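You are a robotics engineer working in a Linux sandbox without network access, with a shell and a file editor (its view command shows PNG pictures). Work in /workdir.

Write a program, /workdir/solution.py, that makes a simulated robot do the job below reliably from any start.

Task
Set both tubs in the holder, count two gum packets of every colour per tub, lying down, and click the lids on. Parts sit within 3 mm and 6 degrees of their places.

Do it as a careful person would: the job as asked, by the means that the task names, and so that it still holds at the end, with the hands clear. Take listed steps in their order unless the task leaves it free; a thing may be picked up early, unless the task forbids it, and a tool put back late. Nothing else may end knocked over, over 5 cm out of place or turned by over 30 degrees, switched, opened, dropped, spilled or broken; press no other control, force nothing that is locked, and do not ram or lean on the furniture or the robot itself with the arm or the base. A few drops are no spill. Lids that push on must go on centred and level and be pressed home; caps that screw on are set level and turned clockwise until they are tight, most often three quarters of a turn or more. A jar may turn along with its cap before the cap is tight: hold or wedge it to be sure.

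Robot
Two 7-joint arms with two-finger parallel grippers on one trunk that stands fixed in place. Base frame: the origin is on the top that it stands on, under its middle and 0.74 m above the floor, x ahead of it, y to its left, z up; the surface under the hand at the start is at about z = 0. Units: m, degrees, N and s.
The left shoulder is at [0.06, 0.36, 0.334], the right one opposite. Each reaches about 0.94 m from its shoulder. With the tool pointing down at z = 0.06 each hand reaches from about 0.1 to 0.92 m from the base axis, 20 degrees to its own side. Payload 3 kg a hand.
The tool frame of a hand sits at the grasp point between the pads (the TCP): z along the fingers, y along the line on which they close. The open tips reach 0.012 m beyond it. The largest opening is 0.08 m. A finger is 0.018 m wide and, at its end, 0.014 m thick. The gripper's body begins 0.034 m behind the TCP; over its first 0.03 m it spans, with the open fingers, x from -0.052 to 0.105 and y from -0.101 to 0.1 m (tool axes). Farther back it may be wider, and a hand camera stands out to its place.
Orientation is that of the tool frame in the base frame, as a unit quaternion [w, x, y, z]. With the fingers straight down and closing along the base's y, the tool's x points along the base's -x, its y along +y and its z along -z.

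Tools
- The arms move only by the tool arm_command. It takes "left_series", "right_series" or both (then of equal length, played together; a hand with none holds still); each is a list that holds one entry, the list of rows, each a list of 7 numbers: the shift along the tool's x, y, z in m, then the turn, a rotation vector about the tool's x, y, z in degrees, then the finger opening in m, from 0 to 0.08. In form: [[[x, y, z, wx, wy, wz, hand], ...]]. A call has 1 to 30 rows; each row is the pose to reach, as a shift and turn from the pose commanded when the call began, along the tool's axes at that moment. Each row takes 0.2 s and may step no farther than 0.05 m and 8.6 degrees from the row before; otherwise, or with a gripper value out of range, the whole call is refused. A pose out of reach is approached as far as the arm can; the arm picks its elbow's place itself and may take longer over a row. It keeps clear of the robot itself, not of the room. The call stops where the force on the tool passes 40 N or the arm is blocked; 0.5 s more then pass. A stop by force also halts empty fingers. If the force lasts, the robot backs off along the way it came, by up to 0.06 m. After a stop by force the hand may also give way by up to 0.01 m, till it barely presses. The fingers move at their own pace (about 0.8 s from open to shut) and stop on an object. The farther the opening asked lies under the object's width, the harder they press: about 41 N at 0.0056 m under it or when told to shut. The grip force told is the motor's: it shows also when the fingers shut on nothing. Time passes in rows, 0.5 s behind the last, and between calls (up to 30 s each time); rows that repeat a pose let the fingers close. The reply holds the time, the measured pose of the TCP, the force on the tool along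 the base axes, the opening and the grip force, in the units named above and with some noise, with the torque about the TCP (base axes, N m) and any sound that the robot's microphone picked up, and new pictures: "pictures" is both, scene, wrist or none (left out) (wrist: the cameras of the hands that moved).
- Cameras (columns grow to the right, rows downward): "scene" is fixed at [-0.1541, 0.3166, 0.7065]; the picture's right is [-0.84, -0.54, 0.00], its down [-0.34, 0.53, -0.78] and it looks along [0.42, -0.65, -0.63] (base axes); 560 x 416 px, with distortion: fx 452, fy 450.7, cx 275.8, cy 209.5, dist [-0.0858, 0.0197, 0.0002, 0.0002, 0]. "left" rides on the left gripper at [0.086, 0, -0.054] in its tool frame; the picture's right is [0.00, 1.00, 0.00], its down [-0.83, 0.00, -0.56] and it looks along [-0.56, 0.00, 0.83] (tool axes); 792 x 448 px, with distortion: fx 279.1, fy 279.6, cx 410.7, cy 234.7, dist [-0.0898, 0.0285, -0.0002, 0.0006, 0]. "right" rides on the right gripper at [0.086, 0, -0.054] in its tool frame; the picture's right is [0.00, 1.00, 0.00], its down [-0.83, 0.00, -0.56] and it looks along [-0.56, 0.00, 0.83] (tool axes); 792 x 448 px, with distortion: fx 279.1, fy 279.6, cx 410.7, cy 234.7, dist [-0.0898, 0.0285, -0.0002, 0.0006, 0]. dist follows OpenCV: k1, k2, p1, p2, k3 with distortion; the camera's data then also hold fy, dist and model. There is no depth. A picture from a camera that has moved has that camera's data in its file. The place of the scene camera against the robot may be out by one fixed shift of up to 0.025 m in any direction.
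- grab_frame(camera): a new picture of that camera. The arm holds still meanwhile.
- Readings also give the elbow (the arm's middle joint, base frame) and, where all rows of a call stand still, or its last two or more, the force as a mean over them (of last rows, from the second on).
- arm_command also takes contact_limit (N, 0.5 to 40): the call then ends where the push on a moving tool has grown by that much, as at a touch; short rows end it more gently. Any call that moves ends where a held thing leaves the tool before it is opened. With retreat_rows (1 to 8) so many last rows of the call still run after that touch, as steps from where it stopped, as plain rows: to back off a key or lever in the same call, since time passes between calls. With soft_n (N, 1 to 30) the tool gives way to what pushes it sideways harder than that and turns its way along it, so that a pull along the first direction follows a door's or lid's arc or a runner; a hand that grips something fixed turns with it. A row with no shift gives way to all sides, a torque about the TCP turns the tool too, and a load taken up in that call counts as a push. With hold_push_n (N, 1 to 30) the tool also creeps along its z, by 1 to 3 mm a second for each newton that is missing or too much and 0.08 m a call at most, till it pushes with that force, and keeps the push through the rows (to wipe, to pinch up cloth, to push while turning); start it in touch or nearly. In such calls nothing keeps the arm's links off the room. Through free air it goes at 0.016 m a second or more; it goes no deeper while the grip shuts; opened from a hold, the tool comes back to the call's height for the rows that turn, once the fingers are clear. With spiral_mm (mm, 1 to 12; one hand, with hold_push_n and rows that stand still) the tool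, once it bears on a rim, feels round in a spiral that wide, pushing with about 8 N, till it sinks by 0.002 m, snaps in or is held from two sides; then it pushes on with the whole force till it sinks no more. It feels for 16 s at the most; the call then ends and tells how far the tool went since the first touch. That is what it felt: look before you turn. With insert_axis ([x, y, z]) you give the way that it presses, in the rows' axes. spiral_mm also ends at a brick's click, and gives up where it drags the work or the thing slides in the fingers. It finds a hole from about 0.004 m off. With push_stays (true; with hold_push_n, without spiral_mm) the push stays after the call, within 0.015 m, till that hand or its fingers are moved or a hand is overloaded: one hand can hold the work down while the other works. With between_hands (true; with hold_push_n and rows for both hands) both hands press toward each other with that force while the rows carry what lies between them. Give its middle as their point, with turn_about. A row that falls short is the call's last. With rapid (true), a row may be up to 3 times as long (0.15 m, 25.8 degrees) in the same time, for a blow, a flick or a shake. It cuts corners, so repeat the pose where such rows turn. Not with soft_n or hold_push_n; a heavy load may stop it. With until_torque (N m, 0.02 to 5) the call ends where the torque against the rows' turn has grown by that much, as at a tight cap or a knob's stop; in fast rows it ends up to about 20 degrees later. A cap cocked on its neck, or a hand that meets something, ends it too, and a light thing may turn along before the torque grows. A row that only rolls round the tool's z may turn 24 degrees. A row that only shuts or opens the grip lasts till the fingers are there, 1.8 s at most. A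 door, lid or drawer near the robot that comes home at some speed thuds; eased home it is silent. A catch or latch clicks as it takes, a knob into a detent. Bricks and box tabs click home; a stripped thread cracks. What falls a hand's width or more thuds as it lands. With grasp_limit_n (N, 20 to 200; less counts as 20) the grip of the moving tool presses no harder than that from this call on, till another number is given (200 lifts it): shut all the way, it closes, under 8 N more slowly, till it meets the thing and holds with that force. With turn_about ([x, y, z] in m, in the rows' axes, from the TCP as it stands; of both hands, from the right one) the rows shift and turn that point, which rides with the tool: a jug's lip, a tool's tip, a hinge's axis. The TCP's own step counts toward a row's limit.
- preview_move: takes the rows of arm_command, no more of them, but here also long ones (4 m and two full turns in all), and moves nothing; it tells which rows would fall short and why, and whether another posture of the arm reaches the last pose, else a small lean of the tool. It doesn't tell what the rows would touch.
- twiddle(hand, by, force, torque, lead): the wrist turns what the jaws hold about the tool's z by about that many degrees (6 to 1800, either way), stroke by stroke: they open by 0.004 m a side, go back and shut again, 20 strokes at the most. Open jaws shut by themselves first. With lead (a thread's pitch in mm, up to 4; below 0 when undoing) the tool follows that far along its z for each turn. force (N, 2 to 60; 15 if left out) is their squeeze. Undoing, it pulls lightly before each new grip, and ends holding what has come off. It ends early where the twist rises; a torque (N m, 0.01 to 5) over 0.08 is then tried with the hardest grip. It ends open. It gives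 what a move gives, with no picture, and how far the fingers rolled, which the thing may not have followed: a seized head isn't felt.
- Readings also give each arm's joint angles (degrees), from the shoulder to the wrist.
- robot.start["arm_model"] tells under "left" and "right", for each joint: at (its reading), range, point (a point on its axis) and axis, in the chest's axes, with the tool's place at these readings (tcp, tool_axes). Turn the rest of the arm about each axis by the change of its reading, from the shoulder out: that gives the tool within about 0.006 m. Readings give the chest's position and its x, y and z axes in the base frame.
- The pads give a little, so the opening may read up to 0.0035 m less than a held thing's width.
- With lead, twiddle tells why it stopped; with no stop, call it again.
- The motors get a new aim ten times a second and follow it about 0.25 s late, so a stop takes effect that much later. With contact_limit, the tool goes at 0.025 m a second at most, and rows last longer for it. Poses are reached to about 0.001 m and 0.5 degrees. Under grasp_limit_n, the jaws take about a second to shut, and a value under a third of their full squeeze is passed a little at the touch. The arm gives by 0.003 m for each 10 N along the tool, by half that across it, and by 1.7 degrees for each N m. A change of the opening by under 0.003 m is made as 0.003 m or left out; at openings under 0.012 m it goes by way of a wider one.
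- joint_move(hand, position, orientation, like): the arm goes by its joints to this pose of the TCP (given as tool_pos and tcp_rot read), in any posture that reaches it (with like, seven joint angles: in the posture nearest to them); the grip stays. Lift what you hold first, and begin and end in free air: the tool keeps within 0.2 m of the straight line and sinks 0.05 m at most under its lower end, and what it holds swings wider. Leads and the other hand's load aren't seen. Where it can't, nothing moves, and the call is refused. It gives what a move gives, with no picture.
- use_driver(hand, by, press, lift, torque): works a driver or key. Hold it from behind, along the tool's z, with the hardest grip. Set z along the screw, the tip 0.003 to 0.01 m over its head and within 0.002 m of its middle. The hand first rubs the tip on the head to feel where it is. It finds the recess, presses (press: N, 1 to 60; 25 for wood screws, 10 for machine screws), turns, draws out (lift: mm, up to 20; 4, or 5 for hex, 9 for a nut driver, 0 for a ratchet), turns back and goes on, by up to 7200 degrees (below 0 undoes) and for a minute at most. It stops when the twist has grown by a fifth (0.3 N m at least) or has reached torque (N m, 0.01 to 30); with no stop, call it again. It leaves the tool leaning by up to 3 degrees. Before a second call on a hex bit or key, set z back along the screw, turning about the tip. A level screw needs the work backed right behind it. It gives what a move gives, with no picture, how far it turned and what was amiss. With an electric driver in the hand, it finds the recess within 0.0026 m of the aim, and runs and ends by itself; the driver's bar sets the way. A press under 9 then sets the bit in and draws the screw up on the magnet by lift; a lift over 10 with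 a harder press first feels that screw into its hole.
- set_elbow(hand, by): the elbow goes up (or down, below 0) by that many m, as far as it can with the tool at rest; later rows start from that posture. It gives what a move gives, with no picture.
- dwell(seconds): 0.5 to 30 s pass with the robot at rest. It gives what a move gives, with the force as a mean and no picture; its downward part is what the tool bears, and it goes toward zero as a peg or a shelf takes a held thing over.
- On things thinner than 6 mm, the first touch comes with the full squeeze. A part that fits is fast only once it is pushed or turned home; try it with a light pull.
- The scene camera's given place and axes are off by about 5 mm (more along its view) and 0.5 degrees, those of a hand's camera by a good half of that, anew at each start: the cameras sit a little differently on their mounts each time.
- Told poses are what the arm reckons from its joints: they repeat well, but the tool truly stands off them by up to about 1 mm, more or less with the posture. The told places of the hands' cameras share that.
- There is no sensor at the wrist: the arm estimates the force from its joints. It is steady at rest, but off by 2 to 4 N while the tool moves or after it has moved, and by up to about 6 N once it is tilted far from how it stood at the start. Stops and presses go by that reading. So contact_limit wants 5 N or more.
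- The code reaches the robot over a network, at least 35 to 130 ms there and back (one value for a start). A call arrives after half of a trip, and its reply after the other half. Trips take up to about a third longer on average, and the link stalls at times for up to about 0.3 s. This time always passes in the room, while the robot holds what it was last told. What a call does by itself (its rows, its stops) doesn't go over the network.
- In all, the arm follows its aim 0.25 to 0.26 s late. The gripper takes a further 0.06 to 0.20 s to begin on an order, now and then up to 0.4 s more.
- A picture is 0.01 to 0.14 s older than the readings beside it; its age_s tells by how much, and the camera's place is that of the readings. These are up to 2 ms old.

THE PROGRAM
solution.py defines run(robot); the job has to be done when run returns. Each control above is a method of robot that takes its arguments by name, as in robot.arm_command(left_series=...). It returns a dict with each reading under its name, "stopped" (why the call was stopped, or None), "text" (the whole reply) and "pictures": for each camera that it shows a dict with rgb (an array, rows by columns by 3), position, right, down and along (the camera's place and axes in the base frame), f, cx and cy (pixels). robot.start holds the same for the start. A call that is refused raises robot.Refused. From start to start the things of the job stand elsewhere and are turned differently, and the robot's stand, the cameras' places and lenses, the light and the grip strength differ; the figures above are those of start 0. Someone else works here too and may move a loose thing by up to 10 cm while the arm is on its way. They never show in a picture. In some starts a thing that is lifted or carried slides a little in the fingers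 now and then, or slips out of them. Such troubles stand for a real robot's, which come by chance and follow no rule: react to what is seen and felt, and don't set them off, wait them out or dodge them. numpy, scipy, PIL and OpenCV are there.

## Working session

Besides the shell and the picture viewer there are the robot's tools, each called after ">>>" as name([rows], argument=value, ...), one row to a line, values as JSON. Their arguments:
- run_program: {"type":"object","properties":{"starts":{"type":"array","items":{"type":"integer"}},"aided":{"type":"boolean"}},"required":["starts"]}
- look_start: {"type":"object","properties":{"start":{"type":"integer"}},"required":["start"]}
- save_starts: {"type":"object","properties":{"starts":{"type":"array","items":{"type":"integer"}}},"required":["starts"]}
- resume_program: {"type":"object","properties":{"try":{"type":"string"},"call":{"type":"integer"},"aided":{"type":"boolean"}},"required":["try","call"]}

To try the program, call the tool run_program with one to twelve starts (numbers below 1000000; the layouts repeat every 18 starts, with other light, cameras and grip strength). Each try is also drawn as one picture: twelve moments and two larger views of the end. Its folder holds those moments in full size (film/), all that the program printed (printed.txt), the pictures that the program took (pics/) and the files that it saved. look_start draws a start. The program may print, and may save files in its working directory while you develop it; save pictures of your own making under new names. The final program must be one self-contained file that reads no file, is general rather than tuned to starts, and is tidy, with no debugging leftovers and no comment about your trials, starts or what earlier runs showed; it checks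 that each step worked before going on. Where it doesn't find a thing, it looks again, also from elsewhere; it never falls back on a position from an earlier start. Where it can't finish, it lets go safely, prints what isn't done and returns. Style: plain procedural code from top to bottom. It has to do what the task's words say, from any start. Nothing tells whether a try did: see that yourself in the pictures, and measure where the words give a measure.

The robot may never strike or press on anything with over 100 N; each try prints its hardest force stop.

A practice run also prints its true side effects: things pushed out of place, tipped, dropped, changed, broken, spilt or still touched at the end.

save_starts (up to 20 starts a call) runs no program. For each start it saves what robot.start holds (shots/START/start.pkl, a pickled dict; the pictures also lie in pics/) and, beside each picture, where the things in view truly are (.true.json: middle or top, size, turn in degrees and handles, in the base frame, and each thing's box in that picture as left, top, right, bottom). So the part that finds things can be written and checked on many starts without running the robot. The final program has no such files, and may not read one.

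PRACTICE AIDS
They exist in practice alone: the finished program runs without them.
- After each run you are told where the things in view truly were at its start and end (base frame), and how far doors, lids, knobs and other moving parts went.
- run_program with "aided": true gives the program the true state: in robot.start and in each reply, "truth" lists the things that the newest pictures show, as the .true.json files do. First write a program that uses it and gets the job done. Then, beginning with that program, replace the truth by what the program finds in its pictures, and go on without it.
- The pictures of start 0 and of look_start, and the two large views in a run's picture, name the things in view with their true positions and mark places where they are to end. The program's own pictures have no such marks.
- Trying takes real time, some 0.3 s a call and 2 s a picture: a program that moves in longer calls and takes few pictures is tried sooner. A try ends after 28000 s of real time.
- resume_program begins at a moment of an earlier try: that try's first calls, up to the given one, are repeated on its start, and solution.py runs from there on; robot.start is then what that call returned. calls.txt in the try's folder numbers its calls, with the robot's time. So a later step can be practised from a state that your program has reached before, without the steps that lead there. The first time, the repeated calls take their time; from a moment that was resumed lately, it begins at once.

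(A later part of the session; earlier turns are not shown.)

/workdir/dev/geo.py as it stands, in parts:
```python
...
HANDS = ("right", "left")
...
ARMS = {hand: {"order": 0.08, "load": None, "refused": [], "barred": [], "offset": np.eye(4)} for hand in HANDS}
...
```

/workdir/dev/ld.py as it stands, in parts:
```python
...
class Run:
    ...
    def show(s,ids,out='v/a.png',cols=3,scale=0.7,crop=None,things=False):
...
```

```bash
cd /workdir; dev/lg 024_start216 0 90 230
```

```text
1 t2 do_job<run r [0.0692, -0.7798, 0.4201] F [-1.6, -0.9, -0.6] op 0.0799 [-87, -25, -2, 131, -1, 74, -88]   
2 t4 do_job<run l [0.4798, -0.0913, 0.4201] F [-1.8, -0.5, -0.7] op 0.0799 [41, 10, 7, 93, -1, 77, 48]   
3 t6 hop<travel joint r [-0.0221, -0.8782, 0.2412] F [-1.1, -0.6, -0.5] op 0.0799 [-149, 4, 49, 130, 3, 47, -10] like-off 1  
4 t9 hop<travel joint l [0.2979, -0.052, 0.5027] F [-1.7, -2.2, -1.2] op 0.0799 [56, -15, 4, 110, 1, 85, 4] like-off 4  
5 t11 hop<travel joint l [0.4895, 0.3367, 0.5185] F [-2.6, -0.4, 0.1] op 0.0799 [14, -18, -6, 109, -10, 96, -21] like-off 0  
6 t13 hop<travel joint l [0.2794, 0.6802, 0.5405] F [-3.7, 1.2, 0.8] op 0.0799 [-31, -20, -12, 108, -20, 108, -45] like-off 0  
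7 t14 hop<travel joint l [0.3602, 0.6803, 0.4401] F [-2.2, -0.9, 1.7] op 0.0799 [-38, -11, -2, 114, -14, 95, -39] like-off 1  
8 t15 snap<survey l [0.36, 0.6803, 0.4402] F [-2.2, -0.6, 1.6] op 0.0799 [-38, -12, -2, 114, -14, 94, -39]   
9 t17 hop<travel joint l [0.3597, 0.4197, 0.4396] F [-3.4, -0.8, -1.2] op 0.0799 [-9, -31, 0, 131, -3, 102, -9] like-off 0  
10 t18 snap<survey l [0.36, 0.4199, 0.4403] F [-3.6, -1.7, -1.4] op 0.0799 [-9, -31, 0, 130, -3, 102, -9]   
11 t20 hop<travel joint l [0.3599, 0.1398, 0.44] F [-1.0, 1.4, -1.5] op 0.0799 [20, -22, 8, 123, 13, 98, 27] like-off 0  
12 t21 snap<survey l [0.3599, 0.1401, 0.44] F [-0.8, 1.4, -1.6] op 0.0799 [20, -22, 8, 123, 13, 98, 27]   
13 t24 hop<travel joint l [0.367, 0.6137, 0.4254] F [-3.5, -2.2, -0.1] op 0.0799 [-78, -26, 30, 126, 14, 89, -4] like-off 4  
14 t27 hop<travel joint l [-0.0217, 0.8785, 0.2411] F [-1.6, -2.0, -1.0] op 0.0799 [-147, 4, 47, 130, 3, 47, -10] like-off 3  
15 t32 hop<travel joint r [0.3782, -0.6072, 0.4253] F [-1.3, -0.1, -0.9] op 0.0799 [1, -26, -34, 125, -9, 87, 21] like-off 0  
16 t35 hop<travel joint r [0.3604, -0.1202, 0.4403] F [-0.9, -0.5, 0.2] op 0.0799 [26, -20, 5, 122, 13, 97, 30] like-off 0  
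17 t37 snap<survey r [0.3604, -0.1202, 0.4402] F [-1.0, -0.5, 0.2] op 0.0799 [26, -20, 5, 122, 13, 97, 30]   
18 t39 hop<travel joint r [0.3599, -0.3998, 0.4403] F [1.3, -0.4, -0.6] op 0.0799 [-6, -31, 0, 131, -2, 102, -6] like-off 0  
19 t40 snap<survey r [0.3599, -0.3998, 0.4403] F [1.3, -0.5, -0.5] op 0.0799 [-6, -31, 0, 131, -2, 102, -6]   
20 t42 hop<travel joint r [0.3595, -0.6801, 0.4399] F [-0.1, 0.2, -0.6] op 0.0799 [-38, -11, -2, 114, -14, 95, -39] like-off 2  
21 t43 snap<survey r [0.3598, -0.6797, 0.44] F [0.0, 0.2, -0.6] op 0.0799 [-37, -12, -2, 114, -14, 95, -39]   
22 t55 hop<travel joint r [0.3963, -0.4363, 0.2006] F [-0.8, -2.2, 0.4] op 0.0799 [-11, -23, -2, 164, -1, 38, -12] like-off 0  
23 t56 snap<views_from r [0.3963, -0.4364, 0.2005] F [-0.9, -2.2, 0.4] op 0.0799 [-11, -23, -2, 164, -1, 38, -12]   
     refit tub True [0.72] (0.4189 -0.4362 0.0000 y4.9) moved 2.7 err[0.9 -0.2 0.0 mm -0.1 deg tilt 0] 0.0s
24 t61 hop<travel joint r [-0.0225, -0.8786, 0.2415] F [1.2, -0.5, -2.0] op 0.0799 [-143, 4, 43, 130, 4, 47, -10] like-off 7  
25 t64 hop<travel joint l [0.3757, 0.7688, 0.2271] F [-3.3, -0.5, -0.8] op 0.0799 [-88, 4, 35, 132, 2, 46, -31] like-off 0  
26 t66 hop<travel joint l [0.5655, 0.4123, 0.2157] F [-1.0, -0.2, -1.2] op 0.0799 [-34, 3, 28, 134, 1, 44, -51] like-off 6  
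27 t69 hop<travel joint l [0.4395, 0.0346, 0.2071] F [-2.4, 0.4, -0.2] op 0.0799 [16, 3, 24, 136, 0, 42, -71] like-off 15  
28 t72 hop<travel joint l [0.0844, -0.1309, 0.1997] F [-2.0, -0.3, -1.7] op 0.0799 [76, 2, 11, 138, -1, 40, -92] like-off 15  
29 t73 snap<views_from l [0.0848, -0.1309, 0.1997] F [-2.0, -0.3, -1.7] op 0.0799 [76, 2, 11, 138, -1, 40, -92]   
     refit tub False [0.32, 0.33, 0.35, 0.11, 0.19, 0.14, 0.13, 0.11, 0.12, 0.04, 0.08, 0.35] (0.0646 -0.1306 0.0000 y42.9) moved 0.0 err[-3.4 1.4 0.0 mm -0.1 deg tilt 0] 0.3s
30 joint_move REFUSED left [ 0.065 -0.111  0.2  ] [111.0, -1.0, -21.0, 142.0, -1.0, 39.0, 0.0]
31 t75 hop<travel joint l [0.0763, -0.1212, 0.2698] F [-3.0, 0.1, 0.5] op 0.0799 [97, -7, -9, 136, -2, 50, -45] like-off 1  
32 joint_move REFUSED left [ 0.065 -0.111  0.2  ] [111.0, -1.0, -21.0, 142.0, -1.0, 39.0, 0.0]
33 t77 hop<travel joint l [0.0693, -0.1176, 0.3044] F [-2.9, -0.9, -0.8] op 0.0799 [102, -10, -13, 134, -3, 56, -22] like-off 4  
34 joint_move REFUSED left [ 0.065 -0.111  0.2  ] [111.0, -1.0, -21.0, 142.0, -1.0, 39.0, 0.0]
35 t80 hop<travel joint l [0.4268, 0.0352, 0.2882] F [-2.1, -1.6, -0.6] op 0.0799 [40, -7, 2, 133, -1, 54, -19] like-off 1  
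36 t83 hop<travel joint l [0.5591, 0.4086, 0.2676] F [-3.5, 0.0, -1.8] op 0.0799 [-20, -3, 14, 132, 0, 51, -16] like-off 4  
37 t85 hop<travel joint l [0.3723, 0.7665, 0.2494] F [-3.1, -2.1, 0.2] op 0.0799 [-42, 0, -11, 131, 2, 49, -13] like-off 45  
38 t89 hop<travel joint l [-0.0225, 0.8788, 0.2408] F [-1.2, 0.0, -1.2] op 0.0799 [-144, 4, 44, 130, 4, 47, -10] like-off 6  
39 t93 hop<travel joint r [0.504, -0.9458, 0.1996] F [-1.4, -1.7, -1.0] op 0.0799 [-45, 42, -10, 77, 8, 62, -57] like-off 0  
40 t94 snap<views_from r [0.5037, -0.946, 0.1997] F [-1.5, -1.6, -0.6] op 0.0799 [-45, 42, -10, 77, 8, 62, -57]   
     refit tub False [0.07, 0.16, 0.13, 0.17, 0.23, 0.22, 0.1, 0.29, 0.1, 0.13, 0.08, 0.33, 0.13, 0.24] (0.5240 -0.9462 0.0000 y89.5) moved 0.0 err[106.0 -510.2 0.0 mm 84.5 deg tilt 0] 0.4s
41 t97 hop<travel joint r [0.5239, -0.9259, 0.1997] F [0.0, -1.0, -0.8] op 0.0799 [-43, 41, -11, 79, 8, 61, 35] like-off 2  
42 t98 snap<views_from r [0.5237, -0.926, 0.1998] F [-0.1, -1.0, -0.6] op 0.0799 [-43, 41, -11, 79, 8, 61, 35]   
     refit tub False [0.22, 0.31, 0.29, 0.11, 0.08] (0.5240 -0.9462 0.0000 y89.5) moved 0.0 err[106.0 -510.2 0.0 mm 84.5 deg tilt 0] 0.2s
43 t102 hop<travel joint r [-0.0221, -0.8786, 0.2408] F [0.2, -2.0, 0.2] op 0.0799 [-145, 4, 45, 130, 3, 47, -10] like-off 5  
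44 t104 hop<travel joint l [-0.0232, 1.0139, 0.2392] F [-1.2, -8.3, -0.6] op 0.0799 [-114, 26, 16, 99, 8, 57, 38] like-off 46 STOP stopped (left hand): the force on the tool passed its limit at 117 N (the readings are from after t
45 t106 hop<travel joint l [-0.0238, 1.0186, 0.2379] F [-2.0, -3.7, -0.7] op 0.0799 [-114, 27, 16, 97, 8, 58, 32] like-off 131 STOP stopped (left hand): the force on the tool passed its limit at 40 N (the readings are from after t
46 t109 hop<travel joint l [0.3003, 0.6798, 0.4403] F [-3.9, 1.5, -1.7] op 0.0799 [-31, -13, -9, 117, -24, 104, -39] like-off 0  {'stops so far': '2, the hardest at 117 N'}
47 t110 snap<survey l [0.2998, 0.68, 0.4399] F [-3.5, 1.0, -1.8] op 0.0799 [-31, -13, -9, 117, -24, 104, -39]   {'stops so far': '2, the hardest at 117 N'}
48 t112 hop<travel joint l [0.2997, 0.4201, 0.4398] F [-2.2, 2.0, 0.1] op 0.0799 [-7, -33, -1, 133, -6, 115, -9] like-off 0  {'stops so far': '2, the hardest at 117 N'}
49 t113 snap<survey l [0.2998, 0.4203, 0.4397] F [-2.5, 2.0, 0.2] op 0.0799 [-7, -33, -1, 133, -6, 115, -9]   {'stops so far': '2, the hardest at 117 N'}
50 t114 hop<travel joint l [0.2995, 0.1393, 0.4397] F [-3.8, 2.0, -2.3] op 0.0799 [26, -23, 4, 126, 18, 108, 30] like-off 1  {'stops so far': '2, the hardest at 117 N'}
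51 t115 snap<survey l [0.2997, 0.1398, 0.4398] F [-3.6, 1.9, -2.4] op 0.0799 [25, -23, 4, 126, 18, 108, 30]   {'stops so far': '2, the hardest at 117 N'}
52 t119 hop<travel joint l [0.4336, 0.586, 0.319] F [-3.2, -0.5, -0.3] op 0.0799 [-60, -9, 25, 128, 11, 78, 10] like-off 2  {'stops so far': '2, the hardest at 117 N'}
53 t122 hop<travel joint l [-0.0224, 0.8785, 0.2411] F [-0.9, -0.8, 0.1] op 0.0799 [-149, 4, 49, 130, 3, 47, -10] like-off 1  {'stops so far': '2, the hardest at 117 N'}
54 t126 hop<travel joint r [0.4438, -0.5817, 0.3214] F [0.4, -0.7, 0.8] op 0.0799 [-61, -9, 26, 127, 12, 77, 10] like-off 1  {'stops so far': '2, the hardest at 117 N'}
55 t129 hop<travel joint r [0.2995, -0.1197, 0.4401] F [1.7, 1.5, 0.6] op 0.0799 [20, -22, 11, 124, 21, 108, 30] like-off 0  {'stops so far': '2, the hardest at 117 N'}
56 t130 snap<survey r [0.2999, -0.1198, 0.44] F [1.6, 1.5, 0.5] op 0.0799 [20, -22, 11, 124, 21, 108, 30]   {'stops so far': '2, the hardest at 117 N'}
57 t132 hop<travel joint r [0.3008, -0.3993, 0.4401] F [1.0, 0.9, -0.7] op 0.0799 [-5, -33, -1, 133, -4, 115, -6] like-off 0  {'stops so far': '2, the hardest at 117 N'}
58 t134 snap<survey r [0.3003, -0.4002, 0.4401] F [1.1, 1.6, 0.7] op 0.0799 [-5, -33, -1, 133, -4, 115, -6]   {'stops so far': '2, the hardest at 117 N'}
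59 t136 hop<travel joint r [0.3003, -0.6794, 0.44] F [-1.2, 1.0, 1.0] op 0.0799 [-29, -13, -10, 117, -24, 104, -39] like-off 1  {'stops so far': '2, the hardest at 117 N'}
60 t138 snap<survey r [0.2996, -0.6802, 0.44] F [0.0, 1.4, 0.3] op 0.0799 [-29, -13, -10, 117, -24, 104, -39]   {'stops so far': '2, the hardest at 117 N'}
61 t149 hop<travel joint r [0.3959, -0.4373, 0.2] F [-1.6, -3.2, -0.9] op 0.0799 [-11, -23, -2, 164, -1, 38, -12] like-off 0  {'stops so far': '2, the hardest at 117 N'}
62 t150 snap<views_from r [0.396, -0.4374, 0.2001] F [-1.5, -3.2, -0.8] op 0.0799 [-11, -23, -2, 164, -1, 38, -12]   {'stops so far': '2, the hardest at 117 N'}
     refit tub True [0.72] (0.4188 -0.4362 0.0000 y5.0) moved 3.0 err[0.8 -0.2 0.0 mm -0.0 deg tilt 0] 0.0s
63 t155 hop<travel joint r [-0.0226, -0.8785, 0.2405] F [0.0, 0.3, -1.5] op 0.0799 [-142, 4, 42, 130, 4, 47, -11] like-off 8  {'stops so far': '2, the hardest at 117 N'}
64 t157 hop<travel joint l [0.3759, 0.7698, 0.2304] F [-2.9, -0.6, 1.2] op 0.0799 [-99, 4, 46, 132, 1, 45, -30] like-off 2  {'stops so far': '2, the hardest at 117 N'}
65 t160 hop<travel joint l [0.567, 0.4123, 0.2199] F [-2.1, -2.1, -0.1] op 0.0799 [-58, 4, 51, 134, -1, 44, -50] like-off 4  {'stops so far': '2, the hardest at 117 N'}
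66 t162 hop<travel joint l [0.439, 0.0325, 0.2093] F [-2.2, -1.2, -0.6] op 0.0799 [-10, 4, 50, 136, -2, 42, -70] like-off 4  {'stops so far': '2, the hardest at 117 N'}
67 t164 hop<travel joint l [0.0808, -0.1324, 0.1998] F [-4.9, -1.6, 1.5] op 0.0799 [38, 3, 50, 138, -4, 40, -90] like-off 4  {'stops so far': '2, the hardest at 117 N'}
68 t166 snap<views_from l [0.0812, -0.1338, 0.1996] F [-5.8, -1.3, 2.0] op 0.0799 [38, 4, 50, 137, -4, 40, -89]   {'stops so far': '2, the hardest at 117 N'}
     refit tub False [0.34, 0.36, 0.2, 0.11, 0.1, 0.17, 0.13, 0.21, 0.1, 0.1, 0.08, 0.34] (0.0614 -0.1334 0.0000 y42.0) moved 0.0 err[-6.6 -1.4 0.0 mm -1.0 deg tilt 0] 0.4s
69 joint_move REFUSED left [ 0.061 -0.113  0.2  ] [99.0, -1.0, -10.0, 141.0, -0.0, 39.0, 0.0]
70 t170 hop<travel joint l [0.1309, -0.1131, 0.2499] F [-3.2, -0.6, 0.1] op 0.0799 [74, -5, 8, 138, 1, 48, -9] like-off 3  {'stops so far': '2, the hardest at 117 N'}
71 joint_move REFUSED left [ 0.061 -0.113  0.2  ] [99.0, -1.0, -10.0, 141.0, -0.0, 39.0, 0.0]
72 t171 hop<travel joint l [0.0596, -0.1, 0.3327] F [-2.3, -0.4, -0.2] op 0.0799 [88, -15, 2, 135, 0, 60, -5] like-off 2  {'stops so far': '2, the hardest at 117 N'}
73 joint_move REFUSED left [ 0.061 -0.113  0.2  ] [99.0, -1.0, -10.0, 141.0, -0.0, 39.0, 0.0]
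74 t174 hop<travel joint l [0.4385, 0.0699, 0.4173] F [-1.5, -1.0, -1.7] op 0.0799 [37, -15, 1, 122, 0, 72, 18] like-off 0  {'stops so far': '2, the hardest at 117 N'}
75 t176 hop<travel joint l [0.5192, 0.4836, 0.502] F [-1.4, -1.1, -1.0] op 0.0799 [-12, -15, -3, 110, -1, 85, 40] like-off 3  {'stops so far': '2, the hardest at 117 N'}
76 t178 hop<travel joint l [0.4459, 0.8752, 0.3852] F [-1.9, 0.4, -2.5] op 0.0799 [-48, 16, -7, 89, 6, 76, 62] like-off 1  {'stops so far': '2, the hardest at 117 N'}
77 t179 hop<travel joint l [0.312, 1.0103, 0.3149] F [-4.7, -6.4, 3.1] op 0.0799 [-62, 28, -10, 82, 8, 70, 70] like-off 19 STOP stopped (left hand): the force on the tool passed its limit at 97 N (the readings are from after the s
78 t181 hop<travel joint l [0.2943, 1.0218, 0.3083] F [-3.8, -2.2, 1.3] op 0.0799 [-64, 29, -9, 82, 8, 69, 56] like-off 156 STOP stopped (left hand): the force on the tool passed its limit at 40 N (the readings are from after the 
79 t184 hop<travel joint l [-0.0223, 0.8783, 0.2411] F [-2.9, -0.1, 0.3] op 0.0799 [-148, 4, 48, 130, 4, 47, -10] like-off 2  {'stops so far': '4, the hardest at 117 N'}
80 t188 hop<travel joint r [0.5118, -0.9373, 0.1998] F [-0.2, -1.0, -1.6] op 0.0799 [-48, 41, -5, 78, 4, 61, -54] like-off 0  {'stops so far': '4, the hardest at 117 N'}
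81 t189 snap<views_from r [0.5114, -0.9375, 0.1999] F [-0.2, -1.0, -1.6] op 0.0799 [-48, 41, -5, 78, 4, 61, -54]   {'stops so far': '4, the hardest at 117 N'}
     refit tub True [0.25, 0.33, 0.1, 0.55, 0.27, 0.09, 0.25, 0.27, 0.07, 0.1, 0.22, 0.29, 0.09, 0.54] (0.3913 -0.9477 0.0000 y179.8) moved 140.4 err[-26.7 -511.7 0.0 mm -5.2 deg tilt 0] 0.4s
82 t192 hop<travel joint r [0.5815, -0.5864, 0.2887] F [1.2, -0.1, 0.5] op 0.0799 [-25, 6, 1, 118, 3, 57, -115] like-off 1  {'stops so far': '4, the hardest at 117 N'}
83 t194 hop<travel joint r [0.4188, -0.3292, 0.2703] F [0.0, -0.4, -0.9] op 0.0799 [2, -29, 3, 157, 2, 52, -177] like-off 1  {'stops so far': '4, the hardest at 117 N'}
84 t196 hop<travel joint r [0.419, -0.3296, 0.1998] F [-1.3, 1.3, -1.7] op 0.0799 [2, -20, 3, 162, 2, 38, -176] like-off 2  {'stops so far': '4, the hardest at 117 N'}
85 t197 snap<views_from r [0.4189, -0.3296, 0.2001] F [0.0, 1.3, -1.0] op 0.0799 [2, -20, 3, 162, 1, 38, -176]   {'stops so far': '4, the hardest at 117 N'}
     refit holder True [0.98] (0.3209 -0.3292 0.0000 y89.8) moved 2.0  0.0s
86 t198 hop<travel joint r [0.3915, -0.2585, 0.1998] F [-0.7, -0.7, -0.9] op 0.0799 [37, -24, -23, 164, -14, 39, -198] like-off 1  {'stops so far': '4, the hardest at 117 N'}
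87 t200 snap<views_from r [0.3916, -0.2586, 0.1998] F [-0.7, -0.7, -0.9] op 0.0799 [37, -24, -23, 164, -14, 40, -198]   {'stops so far': '4, the hardest at 117 N'}
88 t201 hop<travel joint r [0.4213, -0.3294, 0.2002] F [-0.7, 0.8, 0.7] op 0.0799 [2, -19, 3, 161, 2, 38, -176] like-off 2  {'stops so far': '4, the hardest at 117 N'}
89 t202 snap<views_from r [0.4213, -0.3293, 0.2002] F [-0.7, 0.8, 0.7] op 0.0799 [2, -19, 3, 161, 2, 38, -176]   {'stops so far': '4, the hardest at 117 N'}
90 t204 hop<travel joint r [0.3916, -0.4005, 0.1996] F [-0.9, 0.9, -2.1] op 0.0799 [-6, -25, -1, 166, 0, 39, -142] like-off 1  {'stops so far': '4, the hardest at 117 N'}
```

```bash
cd /workdir; dev/lg 024_start232 0 135 200
```

```text
1 t2 do_job<run r [0.48, -0.0901, 0.4193] F [-0.2, 1.4, -1.9] op 0.0801 [25, -11, 8, 118, 2, 73, 32]   
2 t4 do_job<run l [0.4804, 0.3819, 0.4199] F [0.5, 0.9, -1.0] op 0.0801 [-2, -25, -1, 132, 0, 73, -2]   
3 t9 hop<travel joint r [0.4155, -0.6475, 0.4195] F [0.1, 1.3, 0.3] op 0.0801 [-116, -44, 58, 122, 36, 86, -24] like-off 4  
4 t12 hop<travel joint r [-0.0223, -0.8785, 0.2408] F [0.3, 0.1, -0.6] op 0.0801 [-143, 4, 43, 130, 4, 47, -11] like-off 7  
5 t14 hop<travel joint l [0.36, 0.6797, 0.4404] F [1.6, -1.1, 0.5] op 0.0801 [-38, -12, -2, 114, -14, 95, -39] like-off 2  
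6 t15 snap<survey l [0.36, 0.6798, 0.4404] F [1.7, -1.2, 0.6] op 0.0801 [-38, -12, -2, 114, -14, 95, -39]   
7 t18 hop<travel joint l [0.3597, 0.4204, 0.44] F [1.0, 0.8, 1.2] op 0.0801 [-9, -31, 0, 131, -3, 102, -9] like-off 0  
8 t18 snap<survey l [0.3601, 0.4199, 0.4399] F [1.3, -0.3, 1.3] op 0.0801 [-9, -31, 0, 131, -3, 102, -9]   
9 t20 hop<travel joint l [0.3595, 0.1395, 0.4399] F [2.4, 0.4, -0.2] op 0.0801 [21, -22, 8, 123, 13, 98, 27] like-off 0  
10 t21 snap<survey l [0.3597, 0.14, 0.4399] F [2.5, 0.4, -0.3] op 0.0801 [20, -22, 8, 123, 13, 98, 27]   
11 t25 hop<travel joint l [0.3666, 0.6132, 0.4256] F [0.7, -1.5, -0.1] op 0.0801 [-78, -26, 30, 126, 14, 89, -5] like-off 4  
12 t28 hop<travel joint l [-0.0224, 0.8788, 0.2414] F [1.5, 1.3, 0.6] op 0.0801 [-147, 4, 47, 130, 4, 47, -10] like-off 3  
13 t32 hop<travel joint r [0.3785, -0.6059, 0.4284] F [-2.6, -0.4, 0.1] op 0.0801 [-24, -22, -13, 125, 0, 87, 12] like-off 0  
14 t34 hop<travel joint r [0.3592, -0.12, 0.4397] F [-0.9, -0.1, 0.8] op 0.0801 [25, -20, 6, 122, 13, 97, 30] like-off 0  
15 t35 snap<survey r [0.3599, -0.1197, 0.4396] F [-1.3, -0.7, 0.8] op 0.0801 [25, -20, 6, 122, 13, 97, 30]   
16 t37 hop<travel joint r [0.3595, -0.4007, 0.4402] F [-0.6, 2.2, 0.4] op 0.0801 [-6, -32, 0, 131, -2, 102, -6] like-off 0  
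17 t38 snap<survey r [0.3597, -0.4004, 0.4401] F [-0.7, 2.1, 0.4] op 0.0801 [-6, -32, 0, 131, -2, 102, -6]   
18 t40 hop<travel joint r [0.3592, -0.6805, 0.4401] F [-1.2, 2.0, -0.3] op 0.0801 [-38, -12, -2, 114, -14, 94, -39] like-off 1  
19 t41 snap<survey r [0.3597, -0.6805, 0.44] F [-0.4, 1.9, 0.1] op 0.0801 [-38, -11, -2, 114, -14, 95, -39]   
20 t54 hop<travel joint r [0.4741, -0.3679, 0.309] F [0.8, -0.5, 0.2] op 0.0801 [-3, -17, 4, 139, -4, 67, -1] like-off 0  
21 t56 hop<travel joint r [0.3263, -0.1347, 0.1994] F [0.0, 0.9, 0.4] op 0.0801 [31, -22, 11, 164, 6, 38, 36] like-off 1  
22 t57 snap<views_from r [0.3267, -0.1349, 0.1995] F [0.0, 0.9, 0.3] op 0.0801 [31, -22, 11, 164, 6, 38, 36]   
     refit tub True [0.58, 0.59, 0.32, 0.23, 0.27, 0.09, 0.11, 0.2, 0.02, 0.23, 0.22, 0.2, 0.13, 0.58] (0.3483 -0.1325 0.0000 y47.4) moved 3.0 err[1.3 0.5 0.0 mm -1.6 deg tilt 0] 0.6s
23 t61 hop<travel joint r [0.4362, -0.5786, 0.2133] F [-0.3, 2.1, -0.1] op 0.0801 [-59, -9, 29, 147, 4, 43, 13] like-off 1  
24 t64 hop<travel joint r [-0.0218, -0.8782, 0.2413] F [-0.3, 1.0, 0.3] op 0.0801 [-143, 3, 43, 130, 4, 47, -10] like-off 7  
25 t68 hop<travel joint l [0.4561, 0.5869, 0.2002] F [0.6, 0.9, 0.0] op 0.0801 [-31, -3, 2, 145, 0, 39, -29] like-off 1  
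26 t69 snap<views_from l [0.4561, 0.5871, 0.2003] F [0.5, 0.9, 0.0] op 0.0801 [-31, -3, 2, 145, 0, 39, -30]   
     refit tub False [0.38, 0.31, 0.38, 0.11, 0.31, 0.13, 0.11, 0.19, 0.06, 0.19, 0.16, 0.15, 0.11, 0.39] (0.4763 0.5872 0.0000 y90.6) moved 0.0 err[141.3 537.2 0.0 mm 60.6 deg tilt 0] 0.6s
27 t73 hop<travel joint l [0.4764, 0.567, 0.2002] F [1.8, 1.5, 0.3] op 0.0801 [-31, -2, 4, 143, 0, 39, 63] like-off 8  
28 t74 snap<views_from l [0.4762, 0.5671, 0.2002] F [1.7, 1.5, 0.3] op 0.0801 [-31, -2, 4, 143, 0, 39, 63]   
     refit tub True [0.44, 0.44, 0.42, 0.23, 0.28, 0.26, 0.19, 0.13, 0.15, 0.24, 0.2, 0.24, 0.05, 0.44, 0.26] (0.4823 0.5881 0.0000 y90.0) moved 6.1 err[147.3 538.1 0.0 mm 60.0 deg tilt 0] 0.5s
29 t78 hop<travel joint l [0.3845, 0.035, 0.3333] F [2.2, 0.3, -0.6] op 0.0801 [43, -15, 2, 135, 0, 60, 72] like-off 2  
30 t79 hop<travel joint l [0.2022, -0.081, 0.1999] F [1.2, 0.7, 1.1] op 0.0801 [64, -2, 8, 143, 1, 39, 72] like-off 4  
31 t80 snap<views_from l [0.2022, -0.0809, 0.1999] F [1.2, 0.8, 1.0] op 0.0801 [64, -2, 8, 143, 1, 39, 72]   
     refit holder True [0.99] (0.2217 -0.0809 0.0000 y90.1) moved 0.3  0.0s
32 t87 hop<travel joint l [0.222, -0.1011, 0.1996] F [3.8, 0.5, -0.6] op 0.0801 [34, 2, 36, 139, -2, 40, -198] like-off 4  
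33 t88 snap<views_from l [0.222, -0.1011, 0.1996] F [3.9, 0.4, -0.6] op 0.0801 [34, 2, 36, 139, -2, 40, -198]   
34 t91 hop<travel joint l [0.3219, -0.081, 0.2003] F [0.5, -0.5, 0.0] op 0.0801 [52, 5, 8, 134, -1, 41, -120] like-off 0  
35 t92 snap<views_from l [0.3216, -0.0809, 0.2002] F [0.5, -0.5, -0.1] op 0.0801 [52, 5, 8, 134, -1, 41, -120]   
36 t95 hop<travel joint l [0.2216, -0.0613, 0.1999] F [2.2, -0.6, 1.2] op 0.0801 [41, -5, 28, 146, 4, 38, -24] like-off 3  
37 t96 snap<views_from l [0.2217, -0.0611, 0.2002] F [1.6, -0.4, 0.8] op 0.0801 [41, -5, 28, 146, 4, 38, -24]   
38 t98 hop<travel joint l [0.208, -0.0669, 0.2003] F [1.7, -0.4, -0.1] op 0.0801 [49, -5, 22, 146, 3, 38, 24] like-off 1  
39 t99 snap<views_from l [0.208, -0.0668, 0.2002] F [1.8, -0.2, -0.1] op 0.0801 [49, -5, 22, 146, 3, 38, 24]   
40 t101 hop<travel joint l [0.2022, -0.081, 0.2003] F [0.8, -0.5, -0.3] op 0.0801 [61, -2, 11, 144, 0, 39, 72] like-off 7  
41 t102 snap<views_from l [0.2021, -0.0815, 0.2001] F [1.2, 0.4, -0.1] op 0.0801 [61, -2, 11, 143, 0, 39, 72]   
== tune left [ 3.1041  0.4034  0.0894 -0.0024  0.0054  0.0958] -> [ 2.2252  0.439   0.2149 -0.1141  0.2714  0.0312] (0.2219 -0.0805 0.0000 y90.1) 0.9s
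42 t105 hop<travel joint l [0.4549, 0.1562, 0.2811] F [0.8, -0.7, 0.9] op 0.0801 [-2, -17, 28, 143, 13, 51, 40] like-off 1  
43 t108 hop<travel joint l [0.4605, 0.4751, 0.3148] F [1.5, 0.3, 0.2] op 0.0801 [-63, -30, 43, 143, 24, 62, 11] like-off 3  
44 t111 hop<travel joint l [-0.022, 0.8782, 0.2415] F [1.7, -0.2, -0.8] op 0.0801 [-147, 4, 47, 130, 4, 47, -10] like-off 3  
45 t115 hop<travel joint r [0.462, -0.5238, 0.2295] F [-0.8, 0.2, -1.0] op 0.0801 [-32, -11, 11, 147, -5, 43, -104] like-off 1  
46 t119 hop<travel joint r [0.2213, -0.0603, 0.1998] F [-1.2, -0.3, 0.9] op 0.0801 [81, -25, -22, 165, -14, 40, -198] like-off 0  
47 t120 snap<views_from r [0.2216, -0.0603, 0.1999] F [-1.5, -0.2, 1.0] op 0.0801 [81, -25, -22, 165, -14, 40, -198]   
48 t122 hop<travel joint r [0.236, -0.0665, 0.1995] F [-1.5, 0.0, 0.7] op 0.0801 [50, -24, 10, 165, 7, 38, -170] like-off 1  
49 t123 snap<views_from r [0.236, -0.0664, 0.1996] F [-1.5, 0.0, 0.8] op 0.0801 [50, -24, 10, 165, 6, 38, -171]   
50 t125 hop<travel joint r [0.2416, -0.0807, 0.2003] F [0.1, 1.5, -1.1] op 0.0801 [41, -26, 18, 166, 12, 40, -132] like-off 0  
51 t126 snap<views_from r [0.2417, -0.0806, 0.2002] F [0.1, 1.4, -1.2] op 0.0801 [41, -26, 18, 166, 12, 40, -132]   
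52 t128 hop<travel joint r [0.2223, -0.1005, 0.1998] F [-0.5, 1.5, -1.2] op 0.0801 [15, -44, 52, 168, 43, 52, -63] like-off 0  
53 t129 snap<views_from r [0.2222, -0.1005, 0.1997] F [-0.4, 1.3, -1.1] op 0.0801 [15, -44, 52, 168, 43, 52, -63]   
54 t132 hop<travel joint r [0.2017, -0.0803, 0.1996] F [-0.3, -1.4, -1.0] op 0.0801 [21, -41, 50, 167, 41, 50, 34] like-off 1  
55 t133 snap<views_from r [0.2017, -0.0804, 0.1996] F [-0.4, -1.1, -1.2] op 0.0801 [21, -41, 50, 167, 41, 50, 34]   
== tune right [ 0.83    0.0134 -1.7226 -0.0017  0.0022 -0.0113] -> [-0.274  -0.4232 -1.5789 -0.3417  0.3423 -0.2176] (0.2208 -0.0798 0.0000 y90.1) 1.2s
56 t137 hop<travel joint r [0.4607, -0.4641, 0.2233] F [-0.1, 1.7, -1.4] op 0.0801 [-64, -18, 49, 148, 21, 48, 12] like-off 1  
57 t140 hop<travel joint r [-0.0226, -0.8783, 0.2408] F [-0.6, 0.7, -0.6] op 0.0801 [-148, 4, 48, 130, 3, 47, -10] like-off 2  
58 t144 hop<travel joint l [0.4246, 0.6934, 0.2805] F [0.9, 1.2, 0.5] op 0.0801 [-71, -6, 29, 132, 2, 54, -33] like-off 5  
59 t147 hop<travel joint l [0.5034, 0.2405, 0.3336] F [2.5, -1.2, -0.6] op 0.0801 [14, -15, 1, 135, 0, 60, -56] like-off 1  
60 t150 hop<travel joint l [0.2705, -0.3027, 0.1997] F [1.9, 0.2, -1.4] op 0.0801 [59, 34, 16, 90, -11, 57, -101] like-off 2  
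61 t151 snap<views_from l [0.2692, -0.3038, 0.1997] F [1.8, 0.1, -0.8] op 0.0801 [59, 35, 16, 90, -11, 57, -101]   
     refit rack True [0.74] (0.2528 -0.3026 0.0000 y97.4) moved 3.3  0.0s
62 t154 hop<travel joint l [0.504, 0.2417, 0.3335] F [2.5, -1.0, -0.5] op 0.0801 [15, -15, 0, 135, 0, 60, -56] like-off 0  
63 t157 hop<travel joint l [0.4239, 0.6937, 0.2791] F [0.8, 0.3, -0.7] op 0.0801 [-63, -6, 21, 133, 1, 53, -32] like-off 4  
64 t160 hop<travel joint l [-0.0224, 0.8781, 0.2414] F [1.5, 1.7, 0.6] op 0.0801 [-148, 4, 48, 130, 4, 47, -10] like-off 2  
65 t163 hop<travel joint r [0.3778, -0.7382, 0.2795] F [-2.1, -0.9, -0.6] op 0.0801 [-71, -5, 21, 132, 1, 54, -53] like-off 3  
66 t166 hop<travel joint r [0.5196, -0.3597, 0.3332] F [-1.0, 0.9, -0.4] op 0.0801 [0, -15, 0, 135, 0, 60, -96] like-off 0  
67 t169 hop<travel joint r [0.166, 0.1807, 0.2] F [-0.3, 0.2, -0.1] op 0.0801 [53, 12, 26, 126, -7, 44, -96] like-off 0  
68 t170 snap<views_from r [0.167, 0.1806, 0.1998] F [-1.3, 0.2, 0.3] op 0.0801 [53, 12, 26, 126, -7, 44, -96]   
     refit rack True [0.8] (0.1465 0.1806 0.0000 y87.3) moved 0.7  0.0s
   card (0.5037 -0.0512 0.0000 y2.7) 0.68
   rack (0.2528 -0.3026 0.0000 y97.4) 0.79
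   rack (0.1465 0.1806 0.0000 y87.3) 0.72
   holder (0.2219 -0.0805 0.0000 y90.1) 0.75
   lid (0.4480 -0.4483 0.0000 y169.0) 0.79
   lid (0.2905 0.2054 0.0000 y168.6) 0.76
   tub (0.3483 -0.1325 0.0000 y47.4) 0.56
   tub (0.4823 0.5881 0.0000 y90.0) 0.46
   green (0.2052 -0.2392 0.0085 y7.4) 0
   orange (0.2826 -0.2291 0.0085 y7.4) 0
   green (0.2112 -0.2848 0.0085 y7.4) 0
   orange (0.2885 -0.2748 0.0085 y7.4) 0
   purple (0.2171 -0.3305 0.0085 y7.4) 0
   purple (0.2945 -0.3204 0.0085 y7.4) 0
   green (0.2231 -0.3761 0.0085 y7.4) 0
   green (0.3004 -0.3660 0.0085 y7.4) 0
   white (0.1108 0.2514 0.0085 y177.3) 0
   white (0.1887 0.2477 0.0085 y177.3) 0
   white (0.1086 0.2055 0.0085 y177.3) 0
   orange (0.1865 0.2018 0.0085 y177.3) 0
   white (0.1064 0.1595 0.0085 y177.3) 0
   purple (0.1843 0.1558 0.0085 y177.3) 0
   orange (0.1042 0.1136 0.0085 y177.3) 0
   purple (0.1821 0.1099 0.0085 y177.3) 0
===== seat_tub
== come_down ('tub', '(0.3483 -0.1325 0.0000 y47.4)', ('right', (0.08, 0, 0, 0, 0, 0.0), 0), (0.3), 'None')
69 t173 hop<travel joint r [0.3483, -0.1323, 0.14] F [-2.1, 2.9, -0.4] op 0.0801 [32, -8, 6, 162, 2, 25, -11] like-off 0  
70 t174 snap<come_down r [0.3484, -0.1323, 0.1399] F [-1.7, 2.9, -0.5] op 0.0801 [32, -8, 6, 162, 2, 25, -11]   
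     refit tub True [0.69, 0.69, 0.25, 0.38, 0.32, 0.1, 0.21, 0.14, 0.08, 0.21, 0.15, 0.07, 0.18, 0.69, 0.45] (0.3483 -0.1319 0.0000 y48.7) moved 0.6 err[1.3 1.1 0.0 mm -0.3 deg tilt 0] 0.5s
71 t176 come_down<take r [0.3476, -0.1322, 0.0857] F [-1.7, 1.0, 1.2] op 0.0801 [32, 4, 6, 162, -2, 15, -9]   
72 t176 snap<come_down r [0.3475, -0.132, 0.0859] F [-1.5, 1.1, 1.4] op 0.0801 [32, 4, 6, 162, -2, 15, -9]   
     refit tub False [0.04] (0.3483 -0.1319 0.0000 y48.7) moved 0.0 err[-39.7 66.1 0.0 mm -3.3 deg tilt 0] 0.0s
!!!!! Setback: a tub is not where it was
73 t178 rise<keep_trying r [0.3476, -0.1322, 0.1498] F [-0.4, 0.6, -0.9] op 0.0801 [32, -10, 7, 162, 3, 28, -12]   
===== find_again
74 t180 hop<travel joint r [0.328, -0.1324, 0.1997] F [-1.5, 0.2, -0.2] op 0.0801 [29, -22, 12, 163, 7, 38, 35] like-off 2  
75 t181 snap<views_from r [0.328, -0.1323, 0.1998] F [-1.2, 0.3, 0.1] op 0.0801 [29, -22, 12, 163, 7, 38, 35]   
76 t186 hop<travel joint r [0.3684, -0.1319, 0.1999] F [-0.9, 0.6, -0.3] op 0.0801 [27, -16, 10, 158, 4, 38, -147] like-off 1  
77 t187 snap<views_from r [0.3684, -0.1319, 0.1998] F [-0.8, 0.5, -0.3] op 0.0801 [27, -16, 10, 158, 4, 38, -147]   
78 t190 hop<travel joint r [0.3484, -0.1517, 0.2001] F [-0.5, 1.2, -0.1] op 0.0801 [30, -21, 7, 163, 4, 38, -57] like-off 0  
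79 t191 snap<views_from r [0.3485, -0.1517, 0.2] F [-0.7, 1.0, -0.3] op 0.0801 [30, -21, 7, 163, 4, 38, -57]   
80 t196 hop<travel joint r [0.3485, -0.1118, 0.2001] F [-1.1, -0.6, 0.4] op 0.0801 [-10, -25, 54, 157, 31, 43, 108] like-off 1  
81 t196 snap<views_from r [0.3484, -0.1118, 0.2001] F [-1.1, -0.6, 0.3] op 0.0801 [-10, -25, 54, 157, 31, 43, 108]   
82 t200 hop<travel joint r [0.3339, -0.1464, 0.2002] F [0.2, 2.0, 0.2] op 0.0801 [34, -22, 5, 164, 3, 38, -9] like-off 1  
83 t201 snap<views_from r [0.3339, -0.1464, 0.2003] F [0.3, 2.0, 0.1] op 0.0801 [34, -22, 5, 164, 3, 38, -9]   
== made out ('tub', '(0.3357 0.0516 0.0000 y29.0)', 'up', array([0., 0., 1.]), 0.78, 'err[0.7 1.6 0.0 mm -1.0 deg tilt 0]') 22s
84 t226 hop<travel joint r [0.3559, 0.0517, 0.2001] F [-1.2, 0.2, 0.2] op 0.0801 [22, 5, 32, 135, -4, 41, -123] like-off 1  
85 t228 snap<views_from r [0.3557, 0.0519, 0.2001] F [-1.2, 0.3, 0.0] op 0.0801 [22, 5, 32, 135, -4, 41, -123]   
86 t233 hop<travel joint r [0.3162, 0.0519, 0.2001] F [-0.8, 1.8, -0.7] op 0.0801 [96, 1, -38, 139, 1, 40, 57] like-off 13  
87 t234 snap<views_from r [0.3161, 0.0519, 0.1999] F [-0.7, 1.7, -0.3] op 0.0801 [96, 1, -38, 139, 1, 40, 57]   
88 t238 hop<travel joint r [0.3503, 0.0374, 0.2001] F [-1.0, 1.0, 0.7] op 0.0801 [65, 2, -11, 138, 1, 40, -82] like-off 13  
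89 t239 snap<views_from r [0.3503, 0.0375, 0.2001] F [-1.0, 1.0, 0.6] op 0.0801 [65, 2, -11, 138, 1, 40, -82]   
90 t240 hop<travel joint r [0.3358, -0.0483, 0.1997] F [-0.7, 0.9, -0.9] op 0.0801 [32, -10, 17, 152, 5, 38, -45] like-off 0  
91 t241 snap<views_from r [0.3358, -0.048, 0.1997] F [-0.7, 0.9, -0.9] op 0.0801 [32, -10, 17, 152, 5, 38, -45]   
92 t246 hop<travel joint r [0.3217, 0.0656, 0.1998] F [-2.7, -0.7, -1.2] op 0.0801 [30, 4, 28, 136, -3, 41, 105] like-off 4  
93 t247 snap<views_from r [0.3219, 0.0656, 0.2] F [-2.8, -0.7, -1.1] op 0.0801 [30, 4, 28, 136, -3, 41, 105]   
== made out ('tub', '(0.3357 0.0498 0.0000 y29.4)', 'up', array([ 0., -0.,  1.]), 0.56, 'err[0.7 -0.2 0.0 mm -0.6 deg tilt 0]') 21s
===== seat_tub
== come_down ('tub', '(0.3357 0.0498 0.0000 y29.4)', ('right', (0.08, 180, 0, 0, 0, 0.0), 0), (0.3), 'None')
94 t274 hop<travel joint r [0.3355, 0.0497, 0.1395] F [-1.3, 0.1, -0.8] op 0.0801 [42, 10, 13, 139, -4, 32, -150] like-off 6  
95 t275 snap<come_down r [0.3359, 0.0498, 0.1399] F [-1.0, 0.2, -0.5] op 0.0801 [42, 10, 13, 139, -4, 32, -150]   
     refit tub True [0.67, 0.66, 0.32, 0.13, 0.14, 0.66] (0.3332 0.0493 0.0000 y30.0) moved 2.5 err[-1.8 -0.7 0.0 mm -0.0 deg tilt 0] 0.2s
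96 t276 come_down<take r [0.3328, 0.0493, 0.0856] F [-2.0, 0.5, -0.6] op 0.0801 [46, 18, 9, 138, -7, 24, -149]   
97 t277 snap<come_down r [0.3329, 0.0491, 0.086] F [-1.8, 0.5, -0.6] op 0.0801 [46, 18, 9, 139, -7, 24, -149]   
     refit tub True [0.69] (0.3334 0.0494 0.0000 y29.8) moved 0.1 err[-1.6 -0.6 0.0 mm -0.2 deg tilt 0] 0.0s
98 t280 take<fetch r [0.334, 0.0495, 0.0514] F [-1.8, 1.4, 1.4] op 0.0801 [48, 23, 7, 138, -10, 20, -147]   
99 t281 shut<take r [0.334, 0.0494, 0.0516] F [-1.7, 1.5, 1.2] op 0.0574 [48, 23, 7, 138, -10, 20, -147]   
100 t282 take<fetch r [0.3339, 0.0495, 0.0637] F [-1.3, 0.0, -1.6] op 0.0574 [47, 21, 8, 138, -9, 21, -147]   
101 t284 rise<take r [0.3336, 0.0494, 0.1404] F [-1.0, 2.0, -1.5] op 0.0574 [44, 10, 12, 139, -5, 31, -150]   
102 t287 hop<travel joint r [0.2216, -0.0285, 0.1498] F [-0.1, 0.8, 0.3] op 0.0574 [53, -10, 12, 162, 4, 28, -30] like-off 3  
103 t288 snap<seat_tub r [0.2217, -0.0285, 0.1497] F [0.1, 0.4, 0.4] op 0.0574 [53, -9, 12, 162, 4, 28, -29]   
     hold err[-0.3 2.5 -0.3 mm 0.0 deg tilt 0]
104 t290 seat_tub<keep_trying r [0.2208, -0.0281, 0.1051] F [-2.5, 0.5, 0.1] op 0.0574 [51, 0, 13, 162, 1, 18, -27]   
105 t293 lower<seat_tub r [0.2213, -0.027, 0.0704] F [-1.9, 0.6, 0.7] op 0.0574 [52, 8, 11, 161, -6, 12, -22]  STOP r14 touch 
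106 t294 lower<seat_tub r [0.2213, -0.0269, 0.0703] F [-2.3, 1.3, 1.2] op 0.0574 [52, 8, 11, 161, -6, 12, -22]  STOP r2 touch 
107 t295 seat_tub<keep_trying r [0.2209, -0.0286, 0.0783] F [-0.3, 1.2, -2.7] op 0.0574 [51, 6, 12, 161, -4, 13, -23]   
108 t296 seat_tub<keep_trying r [0.2202, -0.0264, 0.0783] F [-0.3, 0.1, -1.6] op 0.0574 [52, 6, 11, 161, -6, 13, -21]   
109 t298 lower<seat_tub r [0.22, -0.0255, 0.0599] F [-0.8, 0.8, 1.4] op 0.0574 [53, 10, 9, 160, -10, 10, -18]  STOP r8 touch 
110 t300 let_go<seat_tub r [0.22, -0.0255, 0.0598] F [-0.7, 0.3, -0.1] op 0.0794 [53, 10, 9, 160, -10, 10, -18]   
111 t301 rise<seat_tub r [0.2196, -0.0267, 0.1598] F [-0.2, 1.3, -2.2] op 0.0794 [52, -12, 14, 162, 5, 29, -29]   
112 t302 snap<seat_tub r [0.2198, -0.0265, 0.1595] F [-0.3, 1.5, -2.0] op 0.0794 [52, -11, 14, 162, 5, 29, -29]   
===== seat_tub
== come_down ('tub', '(0.4823 0.5881 0.0000 y90.0)', ('left', (0.08, 0, -10, 0, 0, 0.0), 0), (3.3), 'None')
113 t306 hop<travel joint r [0.4886, -0.4939, 0.1908] F [-0.7, 1.8, -1.4] op 0.0794 [-44, -3, 26, 146, 3, 38, -19] like-off 6  
114 t310 hop<travel joint r [-0.022, -0.8787, 0.2412] F [1.5, 0.5, -0.6] op 0.0794 [-147, 4, 47, 130, 4, 47, -10] like-off 3  
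115 t314 hop<travel joint l [0.4826, 0.5879, 0.2105] F [0.8, 0.7, 1.0] op 0.0801 [-46, -3, 20, 143, -14, 36, 74] like-off 13  
116 t316 hop<travel joint l [0.4829, 0.5884, 0.1459] F [-4.2, 0.3, 13.4] op 0.0801 [-7, 6, -20, 146, -14, 22, 75] like-off 3  
117 t316 snap<come_down l [0.4829, 0.5883, 0.1458] F [-4.2, 0.2, 13.2] op 0.0801 [-7, 6, -20, 146, -14, 22, 75]   
     refit tub False [0.24, 0.37, 0.31, 0.11, 0.16, 0.06, 0.05, 0.38] (0.4823 0.5881 0.0000 y90.0) moved 0.0 err[262.3 616.1 -8.0 mm 0.0 deg tilt 0] 0.3s
!!!!! Setback: a tub is not where it was
===== find_again
118 t319 hop<travel joint l [0.4726, 0.5905, 0.2403] F [2.3, -0.3, -0.4] op 0.0801 [-24, -7, -4, 142, -6, 41, 22] like-off 6  
119 t321 hop<travel joint l [0.4618, 0.5878, 0.2001] F [2.3, 0.3, 1.5] op 0.0801 [-29, -3, -1, 144, 0, 39, -30] like-off 9  
120 t322 snap<views_from l [0.4619, 0.588, 0.2] F [2.3, 0.4, 1.3] op 0.0801 [-29, -3, -1, 144, 0, 39, -29]   
121 t325 hop<travel joint l [0.4826, 0.5685, 0.1999] F [1.4, 0.3, 0.9] op 0.0801 [-28, -1, 2, 142, 0, 39, 64] like-off 26  
122 t326 snap<views_from l [0.4825, 0.5685, 0.1998] F [1.5, 0.4, 0.9] op 0.0801 [-28, -1, 2, 142, 0, 39, 64]   
123 t328 hop<travel joint l [0.4681, 0.574, 0.2001] F [1.0, 0.5, 0.3] op 0.0801 [-27, -3, 0, 144, 0, 39, 17] like-off 11  
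124 t329 snap<views_from l [0.468, 0.574, 0.1999] F [1.4, -0.5, -0.4] op 0.0801 [-27, -3, 0, 144, 0, 39, 17]   
125 t332 hop<travel joint l [0.4959, 0.5743, 0.2001] F [0.7, -0.1, 0.7] op 0.0801 [10, 1, -36, 139, 1, 40, 108] like-off 1  
126 t333 snap<views_from l [0.496, 0.5743, 0.2] F [0.7, -0.5, 0.3] op 0.0801 [10, 1, -36, 139, 1, 40, 108]   
127 t338 hop<travel joint l [0.4683, 0.6023, 0.2004] F [1.2, 0.1, -0.7] op 0.0801 [4, -1, -34, 141, 0, 40, -75] like-off 8  
128 t339 snap<views_from l [0.4683, 0.6023, 0.2003] F [1.2, 0.1, -0.7] op 0.0801 [4, -1, -34, 141, 0, 40, -75]   
== made out ('tub', '(0.5272 0.5885 -0.0064 y91.1)', 'up', array([-0.1 ,  0.82,  0.56]), 0.46, 'err[279.9 614.0 -28.9 mm 1.1 deg tilt 0]') 22s
===== seat_tub
== easing None 43s
!!!!! Setback: no tub can be reached
===== seat_tub
== easing None 45s
!!!!! Setback: no tub can be reached
===== seat_tub
== easing None 43s
!!!!! Setback: no tub can be reached
===== seat_tub
== easing None 44s
!!!!! Setback: no tub can be reached
===== seat_tub
== easing None 43s
!!!!! Setback: no tub can be reached
===== seat_tub
== easing None 44s
!!!!! Setback: no tub can be reached
129 t370 let_go<come_clear r [-0.0221, -0.8787, 0.2412] F [-1.5, 0.2, -1.1] op 0.0794 [-146, 4, 46, 130, 4, 47, -10]   
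130 t371 let_go<come_clear l [0.4683, 0.6023, 0.2003] F [1.2, 0.1, -0.6] op 0.0801 [4, -1, -34, 141, 0, 40, -75]   
131 t376 hop<travel joint l [-0.0222, 0.8786, 0.2412] F [1.3, 0.5, 0.3] op 0.0801 [-144, 4, 44, 130, 4, 47, -10] like-off 6  
!!!!! Not done: a tub is not in the holder; nothing is packed
```

```bash
cd /workdir; cat > dev/t50.py <<'E'
exec(open('/workdir/dev/ld.py').read())
r=Run('024_start232'); r.show([10,15,17,22,26,28],cols=2,scale=0.9)
for h in HANDS: ARMS[h].pop('camera',None)
r=Run('024_start216'); r.show([12,17,19,23,29,81],out='v/b.png',cols=2,scale=0.9)
E
OMP_NUM_THREADS=1 python3 dev/t50.py
```

```text
(no output)
```

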